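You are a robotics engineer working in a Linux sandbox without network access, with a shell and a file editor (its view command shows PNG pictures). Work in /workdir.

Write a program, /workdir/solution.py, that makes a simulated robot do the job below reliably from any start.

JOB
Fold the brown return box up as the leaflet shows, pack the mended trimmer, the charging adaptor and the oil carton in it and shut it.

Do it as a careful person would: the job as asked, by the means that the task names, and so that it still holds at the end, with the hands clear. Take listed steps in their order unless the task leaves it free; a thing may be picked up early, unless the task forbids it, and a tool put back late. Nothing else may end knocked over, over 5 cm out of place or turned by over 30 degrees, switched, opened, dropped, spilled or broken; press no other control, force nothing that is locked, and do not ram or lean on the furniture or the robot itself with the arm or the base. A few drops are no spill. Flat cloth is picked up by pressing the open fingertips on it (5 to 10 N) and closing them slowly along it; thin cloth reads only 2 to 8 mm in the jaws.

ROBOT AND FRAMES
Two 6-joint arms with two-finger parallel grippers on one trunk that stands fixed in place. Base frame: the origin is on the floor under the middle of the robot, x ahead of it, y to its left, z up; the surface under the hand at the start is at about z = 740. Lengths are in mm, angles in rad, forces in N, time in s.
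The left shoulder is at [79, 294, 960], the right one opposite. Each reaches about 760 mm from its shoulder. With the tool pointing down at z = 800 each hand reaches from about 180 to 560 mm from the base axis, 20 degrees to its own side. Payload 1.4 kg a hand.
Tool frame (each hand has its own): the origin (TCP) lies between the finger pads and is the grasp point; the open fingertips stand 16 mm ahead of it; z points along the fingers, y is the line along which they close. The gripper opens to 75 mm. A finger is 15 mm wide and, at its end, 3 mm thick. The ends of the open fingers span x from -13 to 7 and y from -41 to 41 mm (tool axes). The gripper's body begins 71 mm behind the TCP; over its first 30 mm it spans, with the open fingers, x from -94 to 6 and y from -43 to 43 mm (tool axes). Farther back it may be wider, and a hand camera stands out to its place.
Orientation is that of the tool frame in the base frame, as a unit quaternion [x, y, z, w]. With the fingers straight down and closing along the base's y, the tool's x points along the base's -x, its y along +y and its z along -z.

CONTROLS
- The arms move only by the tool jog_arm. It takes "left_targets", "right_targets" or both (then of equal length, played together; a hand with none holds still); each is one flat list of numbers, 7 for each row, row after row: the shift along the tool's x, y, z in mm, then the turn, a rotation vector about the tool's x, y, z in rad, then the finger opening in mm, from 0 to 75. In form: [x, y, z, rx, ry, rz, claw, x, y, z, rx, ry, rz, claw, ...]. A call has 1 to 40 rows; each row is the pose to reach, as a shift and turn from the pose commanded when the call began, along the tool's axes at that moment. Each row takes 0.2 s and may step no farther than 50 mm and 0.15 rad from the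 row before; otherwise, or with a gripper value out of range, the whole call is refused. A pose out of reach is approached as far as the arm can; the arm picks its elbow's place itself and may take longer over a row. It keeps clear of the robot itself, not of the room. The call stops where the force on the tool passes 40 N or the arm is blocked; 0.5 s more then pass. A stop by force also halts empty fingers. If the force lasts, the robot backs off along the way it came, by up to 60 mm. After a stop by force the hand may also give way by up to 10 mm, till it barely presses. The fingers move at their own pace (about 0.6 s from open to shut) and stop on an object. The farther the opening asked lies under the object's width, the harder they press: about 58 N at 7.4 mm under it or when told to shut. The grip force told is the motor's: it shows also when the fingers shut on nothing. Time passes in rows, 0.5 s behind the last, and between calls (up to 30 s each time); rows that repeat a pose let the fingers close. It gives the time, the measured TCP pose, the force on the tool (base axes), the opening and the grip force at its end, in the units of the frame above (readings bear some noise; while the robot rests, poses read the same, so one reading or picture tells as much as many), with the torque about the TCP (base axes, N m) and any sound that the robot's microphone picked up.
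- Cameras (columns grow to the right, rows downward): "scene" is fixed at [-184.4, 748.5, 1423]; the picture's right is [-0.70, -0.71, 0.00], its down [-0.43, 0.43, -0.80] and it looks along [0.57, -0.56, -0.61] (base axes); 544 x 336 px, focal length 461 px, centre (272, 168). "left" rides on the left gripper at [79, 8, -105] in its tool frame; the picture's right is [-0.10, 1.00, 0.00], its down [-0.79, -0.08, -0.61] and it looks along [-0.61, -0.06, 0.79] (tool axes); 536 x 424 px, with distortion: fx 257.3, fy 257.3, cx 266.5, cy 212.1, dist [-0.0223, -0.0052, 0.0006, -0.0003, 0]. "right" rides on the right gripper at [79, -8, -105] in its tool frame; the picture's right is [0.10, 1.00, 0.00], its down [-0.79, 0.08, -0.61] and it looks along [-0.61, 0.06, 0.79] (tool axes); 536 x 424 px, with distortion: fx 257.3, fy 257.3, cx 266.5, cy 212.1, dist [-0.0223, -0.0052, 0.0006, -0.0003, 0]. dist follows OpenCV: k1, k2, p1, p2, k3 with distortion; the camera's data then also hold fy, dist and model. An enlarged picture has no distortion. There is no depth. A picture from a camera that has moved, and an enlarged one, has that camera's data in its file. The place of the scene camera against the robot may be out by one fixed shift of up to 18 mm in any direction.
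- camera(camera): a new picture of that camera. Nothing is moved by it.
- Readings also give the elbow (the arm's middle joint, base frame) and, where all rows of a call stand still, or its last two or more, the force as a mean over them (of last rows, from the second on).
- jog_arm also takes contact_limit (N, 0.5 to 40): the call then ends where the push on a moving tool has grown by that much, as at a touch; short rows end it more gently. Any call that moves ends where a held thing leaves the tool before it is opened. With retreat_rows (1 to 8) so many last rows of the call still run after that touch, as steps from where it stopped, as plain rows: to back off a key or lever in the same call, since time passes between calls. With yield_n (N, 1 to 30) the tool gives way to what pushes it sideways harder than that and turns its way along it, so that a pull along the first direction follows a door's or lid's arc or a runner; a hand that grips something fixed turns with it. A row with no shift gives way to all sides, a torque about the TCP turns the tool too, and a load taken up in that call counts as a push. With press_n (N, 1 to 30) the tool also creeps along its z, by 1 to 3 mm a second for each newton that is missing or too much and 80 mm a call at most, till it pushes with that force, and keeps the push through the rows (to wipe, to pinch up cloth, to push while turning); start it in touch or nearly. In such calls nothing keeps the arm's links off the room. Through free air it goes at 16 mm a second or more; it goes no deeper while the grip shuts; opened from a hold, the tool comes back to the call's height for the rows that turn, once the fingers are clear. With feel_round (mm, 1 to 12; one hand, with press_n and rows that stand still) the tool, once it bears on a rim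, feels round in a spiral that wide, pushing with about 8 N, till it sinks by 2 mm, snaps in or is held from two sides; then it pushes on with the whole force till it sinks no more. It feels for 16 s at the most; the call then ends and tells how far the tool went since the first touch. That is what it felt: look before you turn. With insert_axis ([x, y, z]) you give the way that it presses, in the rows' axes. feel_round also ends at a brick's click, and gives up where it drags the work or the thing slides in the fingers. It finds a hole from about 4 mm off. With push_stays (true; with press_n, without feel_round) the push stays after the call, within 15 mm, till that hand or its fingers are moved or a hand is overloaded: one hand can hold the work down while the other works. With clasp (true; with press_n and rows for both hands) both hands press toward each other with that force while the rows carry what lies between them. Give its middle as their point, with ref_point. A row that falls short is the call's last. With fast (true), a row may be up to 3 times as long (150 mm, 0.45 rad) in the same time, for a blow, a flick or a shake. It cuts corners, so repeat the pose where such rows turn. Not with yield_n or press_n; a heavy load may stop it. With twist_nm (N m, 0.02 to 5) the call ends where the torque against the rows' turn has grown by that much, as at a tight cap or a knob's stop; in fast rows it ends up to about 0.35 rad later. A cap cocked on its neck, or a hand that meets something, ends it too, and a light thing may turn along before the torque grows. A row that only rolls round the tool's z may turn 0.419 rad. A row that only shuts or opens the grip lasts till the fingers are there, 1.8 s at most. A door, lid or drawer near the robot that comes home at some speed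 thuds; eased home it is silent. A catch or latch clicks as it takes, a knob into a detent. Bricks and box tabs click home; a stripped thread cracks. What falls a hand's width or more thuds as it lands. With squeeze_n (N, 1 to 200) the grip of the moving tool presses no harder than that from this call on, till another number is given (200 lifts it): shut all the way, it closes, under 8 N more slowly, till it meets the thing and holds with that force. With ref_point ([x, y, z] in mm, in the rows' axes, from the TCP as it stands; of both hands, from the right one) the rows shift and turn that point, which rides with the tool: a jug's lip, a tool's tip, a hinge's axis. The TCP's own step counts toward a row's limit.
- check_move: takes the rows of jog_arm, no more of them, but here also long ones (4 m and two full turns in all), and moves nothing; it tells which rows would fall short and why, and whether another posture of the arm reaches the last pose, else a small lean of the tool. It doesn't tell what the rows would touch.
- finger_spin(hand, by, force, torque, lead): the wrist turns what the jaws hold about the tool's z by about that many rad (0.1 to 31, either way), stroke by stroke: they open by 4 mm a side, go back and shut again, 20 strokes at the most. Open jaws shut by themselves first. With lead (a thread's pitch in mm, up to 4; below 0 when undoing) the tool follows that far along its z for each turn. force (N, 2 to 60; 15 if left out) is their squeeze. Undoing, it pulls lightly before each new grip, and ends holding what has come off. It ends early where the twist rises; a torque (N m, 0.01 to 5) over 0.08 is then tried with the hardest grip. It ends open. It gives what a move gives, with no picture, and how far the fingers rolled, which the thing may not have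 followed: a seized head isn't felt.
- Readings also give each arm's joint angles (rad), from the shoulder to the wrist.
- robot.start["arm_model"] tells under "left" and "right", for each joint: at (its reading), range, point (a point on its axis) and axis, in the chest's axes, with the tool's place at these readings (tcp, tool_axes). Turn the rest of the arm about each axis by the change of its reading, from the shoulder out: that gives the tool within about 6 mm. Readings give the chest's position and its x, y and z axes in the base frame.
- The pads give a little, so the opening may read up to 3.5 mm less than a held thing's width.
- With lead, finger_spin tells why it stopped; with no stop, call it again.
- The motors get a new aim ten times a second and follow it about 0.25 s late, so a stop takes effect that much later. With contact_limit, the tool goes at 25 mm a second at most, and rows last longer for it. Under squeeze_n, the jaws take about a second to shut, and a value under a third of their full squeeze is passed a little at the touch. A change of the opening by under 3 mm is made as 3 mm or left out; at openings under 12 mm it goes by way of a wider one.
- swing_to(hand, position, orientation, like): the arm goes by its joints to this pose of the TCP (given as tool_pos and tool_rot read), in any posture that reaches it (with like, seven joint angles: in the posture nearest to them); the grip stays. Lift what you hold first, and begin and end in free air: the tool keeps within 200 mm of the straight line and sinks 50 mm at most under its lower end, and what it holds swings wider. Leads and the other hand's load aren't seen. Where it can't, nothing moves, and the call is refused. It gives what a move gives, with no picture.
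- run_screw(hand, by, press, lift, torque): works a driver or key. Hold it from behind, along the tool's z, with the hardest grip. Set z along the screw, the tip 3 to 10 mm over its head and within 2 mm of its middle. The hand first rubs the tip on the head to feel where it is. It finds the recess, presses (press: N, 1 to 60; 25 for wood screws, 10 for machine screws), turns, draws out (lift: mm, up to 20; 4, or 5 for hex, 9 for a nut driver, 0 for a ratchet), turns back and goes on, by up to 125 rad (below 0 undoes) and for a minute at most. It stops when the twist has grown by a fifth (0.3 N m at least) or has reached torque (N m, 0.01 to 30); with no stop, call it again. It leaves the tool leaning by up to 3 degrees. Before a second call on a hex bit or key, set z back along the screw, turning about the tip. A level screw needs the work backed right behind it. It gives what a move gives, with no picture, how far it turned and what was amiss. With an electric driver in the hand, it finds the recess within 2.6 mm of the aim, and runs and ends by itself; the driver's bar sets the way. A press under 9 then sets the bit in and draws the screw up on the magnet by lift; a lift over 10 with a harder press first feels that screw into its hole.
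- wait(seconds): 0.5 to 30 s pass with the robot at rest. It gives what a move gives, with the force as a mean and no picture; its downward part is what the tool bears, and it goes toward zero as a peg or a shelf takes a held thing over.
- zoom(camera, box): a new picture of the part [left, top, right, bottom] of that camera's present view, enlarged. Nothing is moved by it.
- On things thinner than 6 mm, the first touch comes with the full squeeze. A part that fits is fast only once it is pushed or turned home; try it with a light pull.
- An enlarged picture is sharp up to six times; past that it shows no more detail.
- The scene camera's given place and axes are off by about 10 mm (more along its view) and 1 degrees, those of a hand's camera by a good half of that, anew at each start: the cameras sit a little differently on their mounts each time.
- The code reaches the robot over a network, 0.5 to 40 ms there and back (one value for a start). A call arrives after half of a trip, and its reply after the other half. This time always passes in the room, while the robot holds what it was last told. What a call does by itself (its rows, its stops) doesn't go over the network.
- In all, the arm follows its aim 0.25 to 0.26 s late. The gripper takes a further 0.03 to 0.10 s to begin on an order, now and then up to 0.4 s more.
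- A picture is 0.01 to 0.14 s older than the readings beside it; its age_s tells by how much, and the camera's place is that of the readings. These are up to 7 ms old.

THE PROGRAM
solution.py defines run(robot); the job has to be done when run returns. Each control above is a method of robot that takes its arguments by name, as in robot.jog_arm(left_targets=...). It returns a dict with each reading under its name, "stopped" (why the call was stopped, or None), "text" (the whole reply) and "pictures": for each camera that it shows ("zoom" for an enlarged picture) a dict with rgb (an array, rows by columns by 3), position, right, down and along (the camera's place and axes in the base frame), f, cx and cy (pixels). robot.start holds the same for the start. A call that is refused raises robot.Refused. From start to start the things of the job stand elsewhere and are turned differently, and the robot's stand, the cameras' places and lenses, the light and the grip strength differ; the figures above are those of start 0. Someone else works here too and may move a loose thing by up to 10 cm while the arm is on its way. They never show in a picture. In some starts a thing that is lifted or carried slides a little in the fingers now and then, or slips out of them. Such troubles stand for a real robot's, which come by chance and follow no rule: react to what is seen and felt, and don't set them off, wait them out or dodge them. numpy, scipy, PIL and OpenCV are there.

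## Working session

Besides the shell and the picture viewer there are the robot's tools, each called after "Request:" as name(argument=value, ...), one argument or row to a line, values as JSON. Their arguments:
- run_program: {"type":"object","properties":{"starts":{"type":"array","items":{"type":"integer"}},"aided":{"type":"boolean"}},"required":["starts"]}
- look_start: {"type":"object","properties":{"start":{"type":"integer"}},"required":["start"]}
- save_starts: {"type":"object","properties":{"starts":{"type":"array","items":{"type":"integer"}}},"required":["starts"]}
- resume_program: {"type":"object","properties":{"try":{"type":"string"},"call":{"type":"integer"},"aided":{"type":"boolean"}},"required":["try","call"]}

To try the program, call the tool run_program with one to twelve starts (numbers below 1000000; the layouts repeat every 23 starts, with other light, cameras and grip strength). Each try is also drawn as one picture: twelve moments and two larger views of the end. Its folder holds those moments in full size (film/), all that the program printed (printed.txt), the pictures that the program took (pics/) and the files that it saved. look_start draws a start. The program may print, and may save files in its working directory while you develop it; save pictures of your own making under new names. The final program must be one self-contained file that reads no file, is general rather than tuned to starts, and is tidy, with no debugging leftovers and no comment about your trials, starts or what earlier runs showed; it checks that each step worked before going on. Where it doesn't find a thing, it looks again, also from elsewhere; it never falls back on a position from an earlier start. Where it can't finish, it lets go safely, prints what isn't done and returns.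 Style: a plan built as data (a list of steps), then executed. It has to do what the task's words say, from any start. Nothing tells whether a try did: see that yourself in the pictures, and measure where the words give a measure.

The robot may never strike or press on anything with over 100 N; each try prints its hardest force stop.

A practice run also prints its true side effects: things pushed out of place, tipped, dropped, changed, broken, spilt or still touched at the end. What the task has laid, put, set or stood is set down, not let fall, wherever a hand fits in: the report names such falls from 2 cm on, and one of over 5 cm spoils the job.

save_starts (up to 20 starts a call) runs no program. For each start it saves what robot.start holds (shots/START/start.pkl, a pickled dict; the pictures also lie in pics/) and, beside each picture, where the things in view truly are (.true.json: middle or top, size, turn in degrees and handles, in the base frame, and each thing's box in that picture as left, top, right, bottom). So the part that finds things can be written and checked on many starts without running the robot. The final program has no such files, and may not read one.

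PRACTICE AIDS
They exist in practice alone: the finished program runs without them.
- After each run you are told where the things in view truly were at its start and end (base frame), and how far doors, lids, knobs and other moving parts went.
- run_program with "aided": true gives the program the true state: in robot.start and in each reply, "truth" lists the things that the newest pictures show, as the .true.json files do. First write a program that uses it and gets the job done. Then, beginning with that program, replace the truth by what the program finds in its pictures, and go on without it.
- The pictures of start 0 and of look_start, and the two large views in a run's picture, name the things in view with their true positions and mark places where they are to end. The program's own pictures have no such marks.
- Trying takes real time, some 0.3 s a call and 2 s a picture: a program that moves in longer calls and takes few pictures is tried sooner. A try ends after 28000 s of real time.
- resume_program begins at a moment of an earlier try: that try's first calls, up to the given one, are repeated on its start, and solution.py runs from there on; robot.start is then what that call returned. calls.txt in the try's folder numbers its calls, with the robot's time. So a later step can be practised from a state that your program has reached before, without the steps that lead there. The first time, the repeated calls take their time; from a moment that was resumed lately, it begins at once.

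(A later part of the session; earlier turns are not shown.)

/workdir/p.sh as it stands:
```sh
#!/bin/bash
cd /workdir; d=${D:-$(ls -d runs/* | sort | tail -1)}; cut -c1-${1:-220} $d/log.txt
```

```bash
cd /workdir; ./p.sh 150
```

```text
  plan left [225, 1, 0, 44.0] | None spare 13 1.6s
  SET near wing 0.4 
    draw l tip [-103.  229.    1.] F [1. 0. 7.] w 41.6 g 6
    edge l tip [-105.  229.   -0.] F [-0.  0. 19.] w 41.2 g 13
  PEEK roll 44 w 31.7 grip 0.0 t797 box 401,129,2 y-2 t0 nw=14
  SET near wing 13.3 
    shut l tip [-108.  228.    1.] F [ 1. -1. 12.] w 38.2 g 9
  PEEK roll 44 w 38.2 grip 8.5 t818 box 397,130,2 y-2 t0 nw=49
  SET near wing 23.1 nw=23
    shut l tip [-105.  229.    0.] F [ 1. -2. 13.] w 38.3 g 7
  PEEK roll 44 w 30.5 grip 7.7 t840 box 394,131,2 y-2 t0 nw=74
  SET near wing 38.1 box 395,132,2 y-2 t0 nw=38
    shut l tip [-106.  228.   -0.] F [-0. -1. 10.] w 24.0 g 5
    clamp l tip [-106.  228.    1.] F [-2.  1.  5.] w 2.2 g 54
  PEEK roll 44 w 2.8 grip 54.5 t862 box 418,135,3 y-2 t1 nw=122
  SET near wing 67.6 box 408,141,1 y2 t0 nw=68
    over 166 50 21 l tip [-63. 230.   2.] F [ 1.  0. 10.] w 21.6 g 1
  PEEK  t887 box 406,142,2 y2 t0 nw=146
  SET near wing 85.9 nw=86
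  STOP t910 stopped in row 38 (left hand): the held thing left the tool; the commanded pose is now the measured one []
    over 173 50 20 l tip [-74. 226.   4.] F [ 0. -1. -1.] w 22.3 g 1
  PEEK  t910 box 407,140,2 y0 t0 nw=98
  look l BAD 29 79 est [400.7 141.8   1.5] | box 409,139,2 y0 t0 nw=88
  SET near wing 88.0 
    over 173 50 20 l tip [-59. 229.   1.] F [ 2.  1. 13.] w 19.8 g 0
  PEEK  t932 box 408,139,2 y0 t0 nw=165
  SET near wing 97.9 box 410,138,2 y-1 t0 nw=98
MARK nearwing 940.9
  plan left [225, 1, 0, 44.0] | None spare 17 0.9s
  SET far wing 1.3 
    draw l tip [100. 225.   1.] F [-3. -1.  9.] w 42.6 g 0
    edge l tip [105. 225.  -3.] F [ 2. -1. 20.] w 36.8 g 12
    draw l tip [104. 225.   1.] F [-0. -1. 11.] w 41.0 g 0
    edge l tip [110. 225.  -3.] F [-0. -2. 20.] w 34.7 g 2
    draw l tip [ 97. 225.   1.] F [-1. -0. 10.] w 40.7 g 3
    edge l tip [ 97. 225.  -2.] F [ 2. -1. 20.] w 40.1 g 12
  PEEK roll 44 w 39.4 grip 9.0 t1003 box 410,138,2 y0 t0 fw=46
  SET far wing 20.8 box 411,139,2 y-1 t0 fw=21
    shut l tip [ 99. 223.  -1.] F [ 1. -2. 15.] w 37.6 g 11
  PEEK roll 44 w 32.9 grip 8.1 t1026 box 413,141,2 y-1 t0 fw=72
  SET far wing 37.6 box 412,141,2 y-1 t0 fw=38
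    shut l tip [ 99. 223.  -2.] F [-4. -0. 15.] w 19.8 g 3
    clamp l tip [100. 224.   1.] F [ 2. -1.  7.] w 2.2 g 55
  PEEK roll 44 w 3.1 grip 53.9 t1051 box 408,143,2 y-2 t0 fw=126
  SET far wing 71.1 box 409,144,2 y-3 t0 fw=71
    over 166 50 21 l tip [ 51. 223.  -0.] F [ 0.  0. 11.] w 22.6 g 0
  PEEK  t1075 box 410,144,2 y-3 t0 fw=156
  look l BAD 52 120 est [410.6 144.7  -2.6] | box 408,144,2 y-3 t0 fw=91
  look l BAD 52 120 est [410.6 144.7  -2.6] | 
  look l BAD 53 119 est [410.6 144.7  -2.6] | 
  LOST: truth used
  SET far wing 91.2 
    over 170 50 20 l tip [ 52. 223.  -1.] F [-1. -0. 10.] w 21.0 g 0
  PEEK  t1103 box 409,144,2 y-2 t0 fw=164
  SET far wing 97.3 box 408,144,2 y-2 t0 fw=97
MARK wings 1112.2
  plan left [-60, 1, 0, 44.0] | None spare 17 1.6s
  SET flap 0.4 
    draw l tip [-57. 303.   1.] F [-1. -2. 10.] w 42.4 g 0
    edge l tip [-58. 305.  -0.] F [-2. -2. 20.] w 41.0 g 9
  PEEK roll 44 w 39.4 grip 9.0 t1142 box 407,146,2 y-2 t0 flap=47
  SET flap 21.4 box 407,146,1 y-2 t0 flap=21
    shut l tip [-57. 303.   0.] F [ 0.  0. 15.] w 38.3 g 12
  PEEK roll 44 w 34.7 grip 7.2 t1162 box 408,148,2 y-2 t0 flap=69
  SET flap 35.8 box 408,147,1 y-2 t0 flap=36
    shut l tip [-58. 303.  -0.] F [ 3.  1. 13.] w 22.8 g 4
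    clamp l tip [-58. 301.   1.] F [1. 2. 6.] w 2.8 g 10
  PEEK roll 44 w 2.8 grip 53.4 t1185 box 406,146,2 y-3 t0 flap=123 lid=2
  SET flap 68.8 box 405,146,2 y-4 t0 flap=69 lid=0
    over 169 49 20 l tip [-59. 259.   1.] F [ 1. -0. 10.] w 20.9 g 0
  PEEK  t1207 box 405,147,2 y-4 t0 flap=160
  look l BAD 57 142 est [402.8 147.5  -3.5] | box 405,145,2 y-4 t0 flap=94
  look l BAD 59 142 est [402.8 147.5  -3.5] | 
  look l BAD 48 144 est [402.8 147.5  -3.5] | 
  LOST: truth used
  look l BAD 60 143 est [405. 145.  -4.] | 
  SET flap 93.7 
    over 173 49 19 l tip [-58. 259.   1.] F [-1.  0. 10.] w 19.2 g 0
  PEEK  t1233 box 405,147,2 y-4 t0 flap=168
  look l BAD 63 147 est [403.7 145.   -3.8] | box 406,144,2 y-4 t0 flap=100
  look l BAD 62 147 est [403.7 145.   -3.8] | 
  look l BAD 44 145 est [403.7 145.   -3.8] | 
  LOST: truth used
  look l BAD 61 147 est [406. 144.  -4.] | 
  SET flap 100.2 
MARK flap 1242.7
```

```bash
cd /workdir; ls; ls dev; wc -l dev/*.py; cat b.sh r.sh p.sh
```

```text
__pycache__
b.sh
dev
dry.py
dv.py
fmap.py
p.sh
pics
r.sh
runs
shots
solution.py
start0
t1.py
t2.py
t3.py
t4.py
t5.py
t6.py
t7.py
t8.py
t9.py
tmp
tools.py
v.sh
vt.py
_state.py
acts.py
base0.py
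cell.py
debug.py
e1.py
e10.py
e11.py
e12.py
e13.py
e14.py
e15.py
e16.py
e17.py
e18.py
e19.py
e2.py
e20.py
e21.py
e22.py
e23.py
e24.py
e25.py
e26.py
e3.py
e4.py
e5.py
e6.py
e7.py
e8.py
e9.py
fitcol.py
kin.py
prim.py
rig.py
rig2.py
see.py
track.py
     1 dev/_state.py
   240 dev/acts.py
    41 dev/base0.py
   176 dev/cell.py
    76 dev/debug.py
    16 dev/e1.py
    25 dev/e10.py
    31 dev/e11.py
    26 dev/e12.py
    18 dev/e13.py
     5 dev/e14.py
    23 dev/e15.py
     4 dev/e16.py
     2 dev/e17.py
     2 dev/e18.py
     2 dev/e19.py
    31 dev/e2.py
     2 dev/e20.py
     2 dev/e21.py
     4 dev/e22.py
     5 dev/e23.py
     3 dev/e24.py
     5 dev/e25.py
    18 dev/e26.py
    28 dev/e3.py
    24 dev/e4.py
    34 dev/e5.py
    15 dev/e6.py
    26 dev/e7.py
    18 dev/e8.py
    19 dev/e9.py
    67 dev/fitcol.py
    85 dev/kin.py
    27 dev/prim.py
    81 dev/rig.py
    79 dev/rig2.py
   216 dev/see.py
    39 dev/track.py
  1516 total
#!/bin/bash
cd /workdir/dev; cat kin.py see.py track.py cell.py acts.py debug.py "$@" > ../solution.py; python3 -m py_compile ../solution.py
#!/bin/bash
# r.sh RUN MARK X.py : build with the saved state
cd /workdir; d=$(ls -d runs/$1* | head -1); f=$(find $d -name state_$2.pkl | head -1)
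python3 -c "print('STATE='+repr(open('$f','rb').read()))" > dev/_state.py
./b.sh _state.py $3; echo $d; t=$(grep "MARK $2 " $d/log.txt | cut -d' ' -f3); awk -v t=$t '$4=="wait" && $2>t-0.75 && $2<t+0.2' $d/calls.txt
#!/bin/bash
cd /workdir; d=${D:-$(ls -d runs/* | sort | tail -1)}; cut -c1-${1:-220} $d/log.txt
```

```bash
cd /workdir; cat dev/kin.py dev/cell.py
```

```text
import numpy as np
from scipy.spatial.transform import Rotation as Rot
def unit(v):
    v=np.asarray(v,float); return v/np.linalg.norm(v)
def pose(p,R):
    T=np.eye(4);T[:3,:3]=R;T[:3,3]=p;return T
def rv(v): return Rot.from_rotvec(v).as_matrix()
def rz(d): return rv([0,0,np.radians(d)])
def ry(d): return rv([0,np.radians(d),0])
def rx(d): return rv([np.radians(d),0,0])
def inv(T):
    return pose(-T[:3,:3].T@T[:3,3],T[:3,:3].T)
DOWN=np.diag([-1.,1,-1])
UP=np.array([0,0,1.])
BASE={'left':np.array([60.,300,960]),'right':np.array([60.,-300,960])}
LO=np.array([-2.58,-1.536,0.035,-1.536,0.035,-2.059]);HI=np.array([2.58,2.059,3.054,1.536,3.107,2.059])
def ik(h,T):
    """returns q (yaw ccw, shoulder, elbow, pitch, yaw5, roll), stretch margin mm, points"""
    R=T[:3,:3]; W=T[:3,3]+R@[-44,0,-166.3]-BASE[h]
    a=np.arctan2(W[1],W[0]); er=np.array([np.cos(a),np.sin(a),0]); n=np.array([-er[1],er[0],0])
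    z=R[:,2]; zp=z-n*(z@n); l4=unit(zp)
    P=W-74*l4; r=P@er-20; hgt=P[2]; d=np.hypot(r,hgt)
    L1,L2=264.,252.3
    c=np.clip((L1*L1+d*d-L2*L2)/(2*L1*d),-1,1)
    up=np.arctan2(hgt,r)+np.arccos(c)
    E=np.array([L1*np.cos(up),L1*np.sin(up)])
    fa=np.arctan2(hgt-E[1],r-E[0])-0.2402
    p4=np.arctan2(l4[2],l4@er)
    if p4>np.pi/2: p4-=2*np.pi
    q2=np.pi/2-up; q3=up-fa; q4=fa-p4
    q5=np.pi/2+np.arcsin(np.clip(z@n,-1,1))
    ax5=np.cross(l4,n)*-1
    x0=ax5*np.sign(ax5@np.cross(n,l4))
    q6=np.arctan2(np.cross(x0,R[:,0])@z,x0@R[:,0])
    pts=dict(E=BASE[h]+er*(20+E[0])+UP*E[1],P=BASE[h]+P,W=BASE[h]+W,ax5=x0)
    return np.array([a,q2,q3,q4,q5,q6]),L1+L2-d,pts
def margin(h,T):
    q,m,_=ik(h,T)
    return min(np.degrees(np.min(np.minimum(q-LO,HI-q)[[0,1,3,4,5]])),m)
CAPS=[((2,3),[0,2,12,-8,10,-50,3]),((2,3),[-2,28,-55,-99,19,-52,3]),((0,1),[-98,59,-74,5,62,-74,3]),((0,),[-46,0,-100,-43,0,-186,30]),((0,),[99,0,-129,-20,0,-118,4]),
((4,),[-4,0,-14,74,0,4,30]),((4,),[-18,-7,-39,70,0,-25,31]),((5,),[-4,-4,9,-2,6,10,44]),((5,),[-25,0,0,-35,7,-240,31]),((6,),[5,0,0,0,0,-264,47])]
def capsules(h,T,w):
    q,m,p=ik(h,T); n=np.array([-np.sin(q[0]),np.cos(q[0]),0])
    l4=unit(p['W']-p['P']); F4=pose(p['W'],np.c_[-p['ax5'],n,l4])
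    f=unit(p['P']-p['E']); F3=pose(p['P'],np.c_[np.cross(n,f),n,f])
    S=BASE[h]+20*np.array([n[1],-n[0],0]); u=unit(p['E']-S); F2=pose(p['E'],np.c_[np.cross(n,u),n,u])
    Ts=T.copy();Ts[:3,1]*=-1
    Fa=T.copy();Fa[:3,3]+=T[:3,1]*w/2; Fb=Ts.copy();Fb[:3,3]+=Ts[:3,1]*w/2
    F=[T,Ts,Fa,Fb,F4,F3,F2]
    return np.array([np.r_[F[f][:3,:3]@c[:3]+F[f][:3,3],F[f][:3,:3]@c[3:6]+F[f][:3,3],c[6]] for fs,c in CAPS for f in fs])
def segd(p,q,r,s):
    d1=q-p;d2=s-r;w=p-r;a=(d1*d1).sum(-1)+1e-9;e=(d2*d2).sum(-1)+1e-9;f=(d2*w).sum(-1);c=(d1*w).sum(-1);b=(d1*d2).sum(-1)
    t=np.clip((b*f-c*e)/(a*e-b*b+1e-6),0,1);u=np.clip((b*t+f)/e,0,1);t=np.clip((b*u-c)/a,0,1)
    return np.linalg.norm(w+d1*t[...,None]-d2*u[...,None],axis=-1)
def gap(Tl,wl,Tr,wr):
    a=capsules('left',Tl,wl)[:,None];b=capsules('right',Tr,wr)[None]
    return (segd(a[...,:3],a[...,3:6],b[...,:3],b[...,3:6])-a[...,6]-b[...,6]).min()
def bodygap(h,T,w):
    c=capsules(h,T,w)[:-2]; t=np.linspace(0,1,6)[:,None,None]; p=c[:,:3]*(1-t)+c[:,3:6]*t
    d=np.stack([p[...,0]-163,np.maximum(p[...,2]-888,780-p[...,2]),np.abs(p[...,1])-434],-1)
    d=np.linalg.norm(np.maximum(d,0),axis=-1)+np.minimum(d.max(-1),0)
    d2=np.sqrt((p[...,0]-60)**2+(np.abs(p[...,1])-300)**2+np.maximum(p[...,2]-980,0)**2)-61
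    return (np.minimum(d,d2)-c[:,6]).min()
def joint_axes(h,T):
    """a point on, and the direction of, each joint's axis for the tool at T"""
    q,_,p=ik(h,T); n=np.array([-np.sin(q[0]),np.cos(q[0]),0]); S=BASE[h]+20*np.array([n[1],-n[0],0])
    return np.array([BASE[h],S,p['E'],p['P'],p['W'],p['W']]),np.array([UP,n,n,n,p['ax5'],T[:3,2]])
def bend(h,T,dq):
    """the tool's pose when the joints stand dq (degrees) off their readings"""
    pts,axes=joint_axes(h,T)
    for c,a,d in list(zip(pts,axes,dq))[::-1]:
        R=rv(a*np.radians(d)); T=pose(c-R@c,R)@T
    return T
def gravity_load(h,T):
    pts,axes=joint_axes(h,T); S,E,Pw=pts[1:4]
    masses=[(1,1.5,(S+E)/2),(2,1.,(E+Pw)/2),(3,.45,(Pw+pts[4])/2),(4,.4,pts[4]),(5,.8,T[:3,:3]@[-35,0,-95]+T[:3,3])]
    return np.array([sum(m*np.cross(c-pts[j],-UP)@axes[j] for k,m,c in masses if k>=j)/100 for j in range(6)])
STIFFNESS=np.array([80.,80,80,10,10,10])
def loaded(h,T,F,point=(0,0,16)):
    """the command at which the soft arm stands at T and pushes with F"""
    pts,axes=joint_axes(h,T); p=T[:3,:3]@point+T[:3,3]
    return bend(h,T,np.degrees((np.cross(p-pts,F)*axes).sum(1)/1000/STIFFNESS))
def compliance(h,T,point):
    """how far the point gives, in mm for each N"""
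    pts,axes=joint_axes(h,T); J=np.cross(axes,T[:3,:3]@point+T[:3,3]-pts); return (J.T/STIFFNESS)@J/1000
from collections import namedtuple
from itertools import product
EU,EV=np.eye(3)[:2]
TIP=(1.5,0,16)
Way=namedtuple('Way','T w F at',defaults=(None,TIP))
class Trouble(Exception):
    pass
def frame(z,y):
    z=unit(z); y=unit(np.asarray(y,float)-z*(z@y)); return np.c_[np.cross(y,z),y,z]
def placed(p,R,at=TIP): return pose(np.asarray(p,float)-R@np.asarray(at,float),R)
def shifted(T,d): return pose(T[:3,3]+d,T[:3,:3])
def raised(way,z): return Way(shifted(way.T,UP*z),way.w,None,way.at)
def between(A,B,t):
    d=inv(A)@B; return A@pose(d[:3,3]*t,rv(Rot.from_matrix(d[:3,:3]).as_rotvec()*t))
def panel_grid(poly,pitch=11.):
    poly=np.array(poly,float); lo,hi=poly.min(0)+.5,poly.max(0)-.5
    q=np.stack(np.meshgrid(*[np.linspace(a,b,int((b-a)/pitch)+2) for a,b in zip(lo,hi)]),-1).reshape(-1,2)
    q=q[inside(poly,q)]; return np.c_[q,np.zeros(len(q))]
GRID={n:panel_grid(p[3]) for n,p in PANELS.items()}
def card_points(angles,skip=()):
    X=np.concatenate([xf(T,GRID[n]) for n,T in panel_poses(angles).items() if n not in skip]); return X[X[:,2]>8]
BULK=np.array([[-80,36,-86,-8,36,-86,15],[-80,-36,-86,-8,-36,-86,15],[-80,0,-86,-8,0,-86,15],[82,-10,-118,82,10,-118,22]],float)
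def bulk(T,w):
    B=np.r_[BULK,[[-4,k*(w/2+2),12,-55,k*(w/2+8),-46,3] for k in (1,-1)]]; return np.c_[xf(T,B[:,:3]),xf(T,B[:,3:6]),B[:,6]]
def point_gap(caps,X):
    if not len(X): return 99.
    a,d=caps[:,None,:3],caps[:,None,3:6]-caps[:,None,:3]; t=np.clip(((X-a)*d).sum(-1)/(d*d).sum(-1),0,1)
    return (np.linalg.norm(X-a-d*t[...,None],axis=-1)-caps[:,None,6]).min()
def arm_gap(a,b):
    a,b=a[...,:,None,:],b[...,None,:,:]
    return (segd(a[...,:3],a[...,3:6],b[...,:3],b[...,3:6])-a[...,6]-b[...,6]).min()
PARK={'left':[pose([290,400,930],rz(15)@DOWN),pose([200,520,960],rz(50)@DOWN)],'right':[pose([300,-290,930],DOWN),pose([200,-500,960],rz(-50)@DOWN)]}
JOINT_SIGN=np.array([1,1,1,1,-1,1])
Fit=namedtuple('Fit','score caps')
class Cell:
    def __init__(s,robot):
        s.robot=robot; s.r=robot.start; s.K=Tracker(); s.mount=dict(MOUNT); s.cast={}; s.mounted=set()
        s.cmd={h:s.read(h) for h in HANDS}; s.w={h:75. for h in HANDS}; s.angles={}; s.things=np.zeros((0,3))
    def read(s,h): return pose(s.r[h+'_tool_pos'],Rot.from_quat(s.r[h+'_tool_rot']).as_matrix())
    def true(s,h): return s.K.true(h,s.read(h))
    def inbox(s,h): return inv(s.K.box())@s.true(h)
    def width(s,h): return s.r[h+'_width']
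    def command(s,h,way):
        B=s.K.box(); T=s.K.read(h,B@way.T)
        return T if way.F is None else loaded(h,T,B[:3,:3]@way.F,way.at)
    def play(s,goals,step=40.,turn=.14,rest=0,**options):
        """goals: {hand: [(commanded pose, opening)]}"""
        rows={h:[] for h in goals}; last=dict(s.cmd)
        for k in range(max(map(len,goals.values()))):
            to={h:g[min(k,len(g)-1)] for h,g in goals.items()}; d=np.array([twist(inv(last[h])@to[h][0]) for h in to])
            n=int(max(np.linalg.norm(d[:,:3],axis=1).max()/step,np.radians(np.linalg.norm(d[:,3:],axis=1).max())/turn))+1
            for h,(T,w) in to.items():
                rows[h]+=[(between(last[h],T,(i+1)/n),w) for i in range(n)]; last[h]=T
        for h in rows: rows[h]+=rows[h][-1:]*rest
        for i in range(0,len(rows[h]),40):
            part={h:r[i:i+40] for h,r in rows.items()}
            for h in part:
                d=[(twist(inv(s.cmd[h])@T),w) for T,w in part[h]]
                options[h+'_targets']=[float(x) for t,w in d for x in (*t[:3],*np.radians(t[3:]),np.clip(w,0,75))]
            s.r=s.robot.jog_arm(**options)
            for h in part: s.cmd[h],s.w[h]=part[h][-1]
            if s.r['stopped'] or 'out of reach' in s.r['text']:
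                for h in (HANDS if s.r['stopped'] else part): s.cmd[h]=s.read(h)
                return False
        return True
    def move(s,h,*ways,**options): return s.play({h:[(s.command(h,w),w.w) for w in ways]},**options)
    def move_both(s,ways,**options): return s.play({h:[(s.command(h,w),w.w) for w in ways[h]] for h in ways},**options)
    def obstacles(s,skip=()): return np.r_[xf(s.K.box(),card_points(s.angles,skip)),s.things]
    def room(s,h,T,w,X):
        """the least spare room, in mm, of one arm at T (base frame), and its capsules"""
        q,reach,_=ik(h,T); caps=capsules(h,T,w); body=np.r_[bulk(T,w),caps]; high=np.r_[body[:4],caps[4:]]
        joints=np.degrees(np.minimum(q-LO,HI-q)[[0,1,3,4,5]].min())
        if min(joints,reach)<0: return min(joints*3,reach)-20,caps
        floor=(np.minimum(high[:,2],high[:,5])-high[:,6]).min()-TABLE
        return min(3*joints-15,reach-8,bodygap(h,T,w)-8,floor-6,point_gap(body,X)-6),caps
    def rate(s,h,ways,X):
        B=s.K.box(); score,caps=99.,[]
        for way in ways:
            T=B@way.T; r,c=s.room(h,T,way.w,X); score=min(score,r); caps.append(c)
            if score<-15: break
            if way.F is not None:
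                T=loaded(h,T,B[:3,:3]@way.F,way.at); score=min(score,3*margin(h,T)-9,bodygap(h,T,way.w)-12); caps.append(capsules(h,T,way.w))
        return Fit(score,np.array(caps))
    def ranked(s,options,X,enough=25.,keep=12):
        """options: (hand, ways, cost, note); the best by spare room less cost"""
        out=[]
        for o in sorted(options,key=lambda o:o[2]):
            if len(out)>=keep and enough-o[2]<=out[keep-1][0]: break
            f=s.rate(o[0],o[1],X)
            if f.score>-8: out.append((min(f.score,enough)-o[2],f,o)); out.sort(key=lambda e:-e[0])
        return out[:keep]
    def parks(s,h): return [(h,[Way(inv(s.K.box())@T,75)],3.*i,None) for i,T in enumerate(PARK[h])]
    def choose(s,work,helper=None,skip=(),keep=12,both=False):
        """the best pair of a working hand's way and the other hand's (parked if there is no helper)"""
        X=s.obstacles(skip if both else ()); best=(-99,None,None); work=s.ranked(work,s.obstacles(skip),keep=keep)
        other={h:s.ranked([o for o in helper if o[0]==h] if helper else s.parks(h),X,keep=5*keep) for h in {OTHER[o[0]] for _,_,o in work}}
        for value,f,o in work:
            for value2,f2,o2 in other[OTHER[o[0]]]:
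                if min(f.score,f2.score,25)-o[2]-o2[2]<=best[0]: continue
                room=min(f.score,f2.score,arm_gap(f.caps[:,None],f2.caps[None])-10,25)
                if room>-8 and room-o[2]-o2[2]>best[0]: best=(room-o[2]-o2[2],o,o2); s.spare=room
        if best[1] is None: raise Trouble('the arms do not reach there')
        return best[1:]
    def swing(s,h,A,B,lift,n=10):
        dq=np.degrees(ik(h,B)[0]-ik(h,A)[0])*JOINT_SIGN; out=[]
        for t in np.arange(1,n+1)/n:
            T=bend(h,A,dq*t); z=A[2,3]*(1-t)+B[2,3]*t+lift*min(1,3*t,3*(1-t))
            out.append(shifted(T,UP*max(z-T[2,3],0)))
        return out[:-1]+[B]
    def travel(s,ways):
        """both hands through free air to these ways"""
        X=s.obstacles(); goal={h:s.command(h,w) for h,w in ways.items()}; a={h:s.cmd[h] for h in HANDS}; b={**a,**goal}; best=(-1e9,None)
        stages=[[b]]+[[{**a,h:b[h]},b] for h in HANDS]
        for h in HANDS:
            o=OTHER[h]; stages+=[[{**a,h:P},{h:P,o:b[o]},b] for P in PARK[h]]
        for lift,via in product((0,60,120),stages):
            path={h:[] for h in HANDS}
            for p,q in zip([a]+via,via):
                far=max(np.abs(ik(h,p[h])[0]-ik(h,q[h])[0]).max() for h in HANDS); n=int(far/.11)+2
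                for h in HANDS: path[h]+=s.swing(h,p[h],q[h],lift*(p[h] is not q[h]),n)
            rooms=[]
            for L,R in zip(path['left'],path['right']):
                (r1,c1),(r2,c2)=[s.room(h,T,75,X) for h,T in zip(HANDS,(L,R))]; rooms.append((r1,r2,arm_gap(c1,c2)-10))
            rooms=np.array(rooms); spare=(rooms-np.minimum(np.minimum(rooms[0],rooms[-1])-3,8)).min()
            if spare>best[0]: best=(spare,path)
            if spare>=0: break
        if best[0]<-12: raise Trouble('no free way for the arms')
        return s.play({h:[(T,ways[h].w if h in ways else s.w[h]) for T in best[1][h]] for h in HANDS},step=45,rest=1)
    def settle(s,h,way,within=1.,tries=3,axes=(1,1,1)):
        """moves there and takes out the arm's lag; returns the command's offset"""
        off=np.zeros(3); s.move(h,way,rest=1)
        for _ in range(tries):
            e=(xf(way.T,way.at)-xf(s.inbox(h),way.at))*axes
            if np.linalg.norm(e)<within: break
            off+=e; s.move(h,way._replace(T=shifted(way.T,off)),rest=1)
        return off
    def follow(s,h,ways,push=(0,0,0),most=11.,within=3.5,**options):
        """leads the soft arm through the ways, pushing harder where it lags; returns the last push"""
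        push=np.array(push,float)
        for way in ways:
            for _ in range(3):
                if not s.move(h,way._replace(F=push+(0 if way.F is None else way.F)),rest=1,**options): raise Trouble('the hand is blocked')
                e=xf(way.T,way.at)-xf(s.inbox(h),way.at); lag=np.linalg.norm(e); R=s.K.box()[:3,:3]
                push+=R.T@np.linalg.solve(compliance(h,s.read(h),way.at)+.3*np.eye(3),R@e)*max(0,1-1/lag)
                push*=most/max(most,np.linalg.norm(push))
                if lag<within: break
            s.trace(h,way,push)
        return push
    def trace(s,h,way,push): pass
    def picture(s,h): return s.robot.camera(camera=h)['pictures'][h]
    def hidden(s,h,view):
        m=hull_mask(view,[xf(inv(s.mount[h]),c) for c in hand_hulls(s.width(h))],5)
        o=OTHER[h]; T=inv(s.true(h)@s.mount[h]); To=s.true(o); hulls=[xf(T@To,c) for c in hand_hulls(s.width(o))]
        cube=np.array(list(product((-.8,.8),repeat=3)))
        hulls+=[xf(T,np.r_[c[:3]+cube*c[6],c[3:6]+cube*c[6]]) for c in capsules(o,To,s.width(o))[6:]]
        return m|hull_mask(view,hulls,10)
    def view(s,h):
        view=View(s.picture(h),s.cast.get(h)); s.cast.setdefault(h,view.cast)
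        if h not in s.mounted and s.width(h)>70:
            M,quality,_=fit_mount(view,MOUNT[h],75)
            if quality>.85: s.mount[h]=M; s.mounted.add(h)
        view.mask=s.hidden(h,view); return view
    def look(s,h,free=None):
        view=s.view(h); C,J,S=s.K.predict(h,s.read(h),s.mount[h]); R=np.clip(2*np.sqrt(np.trace(S[:3,:3])),6,30)
        C,angles,info=fit_box(view,C,s.angles,view.mask,free,radii=[x for x in (30,22,16,10,6,3,2.5) if x<=R*1.3],S=S)
        ok=info['good']>max(15,.45*info['seen']); s.last=(view,C,angles,info)
        if ok: s.K.update(J,S,info['x'][:6],info['cov'][:6,:6]); s.angles=angles
        return ok
    def locate(s,h,free=None):
        """finds the box again after it may have slid"""
        for mm,deg in ((3,.7),(10,2.5),(20,5)):
            s.K.loosen(mm,deg)
            if s.look(h,free): return
        raise Trouble('the box is not where it was')
    def back_off(s,h,lift=60):
        T=s.read(h); w=min(s.width(h)+20,75); s.play({h:[(T,w),(shifted(T,UP*lift),w)]},step=20)
```

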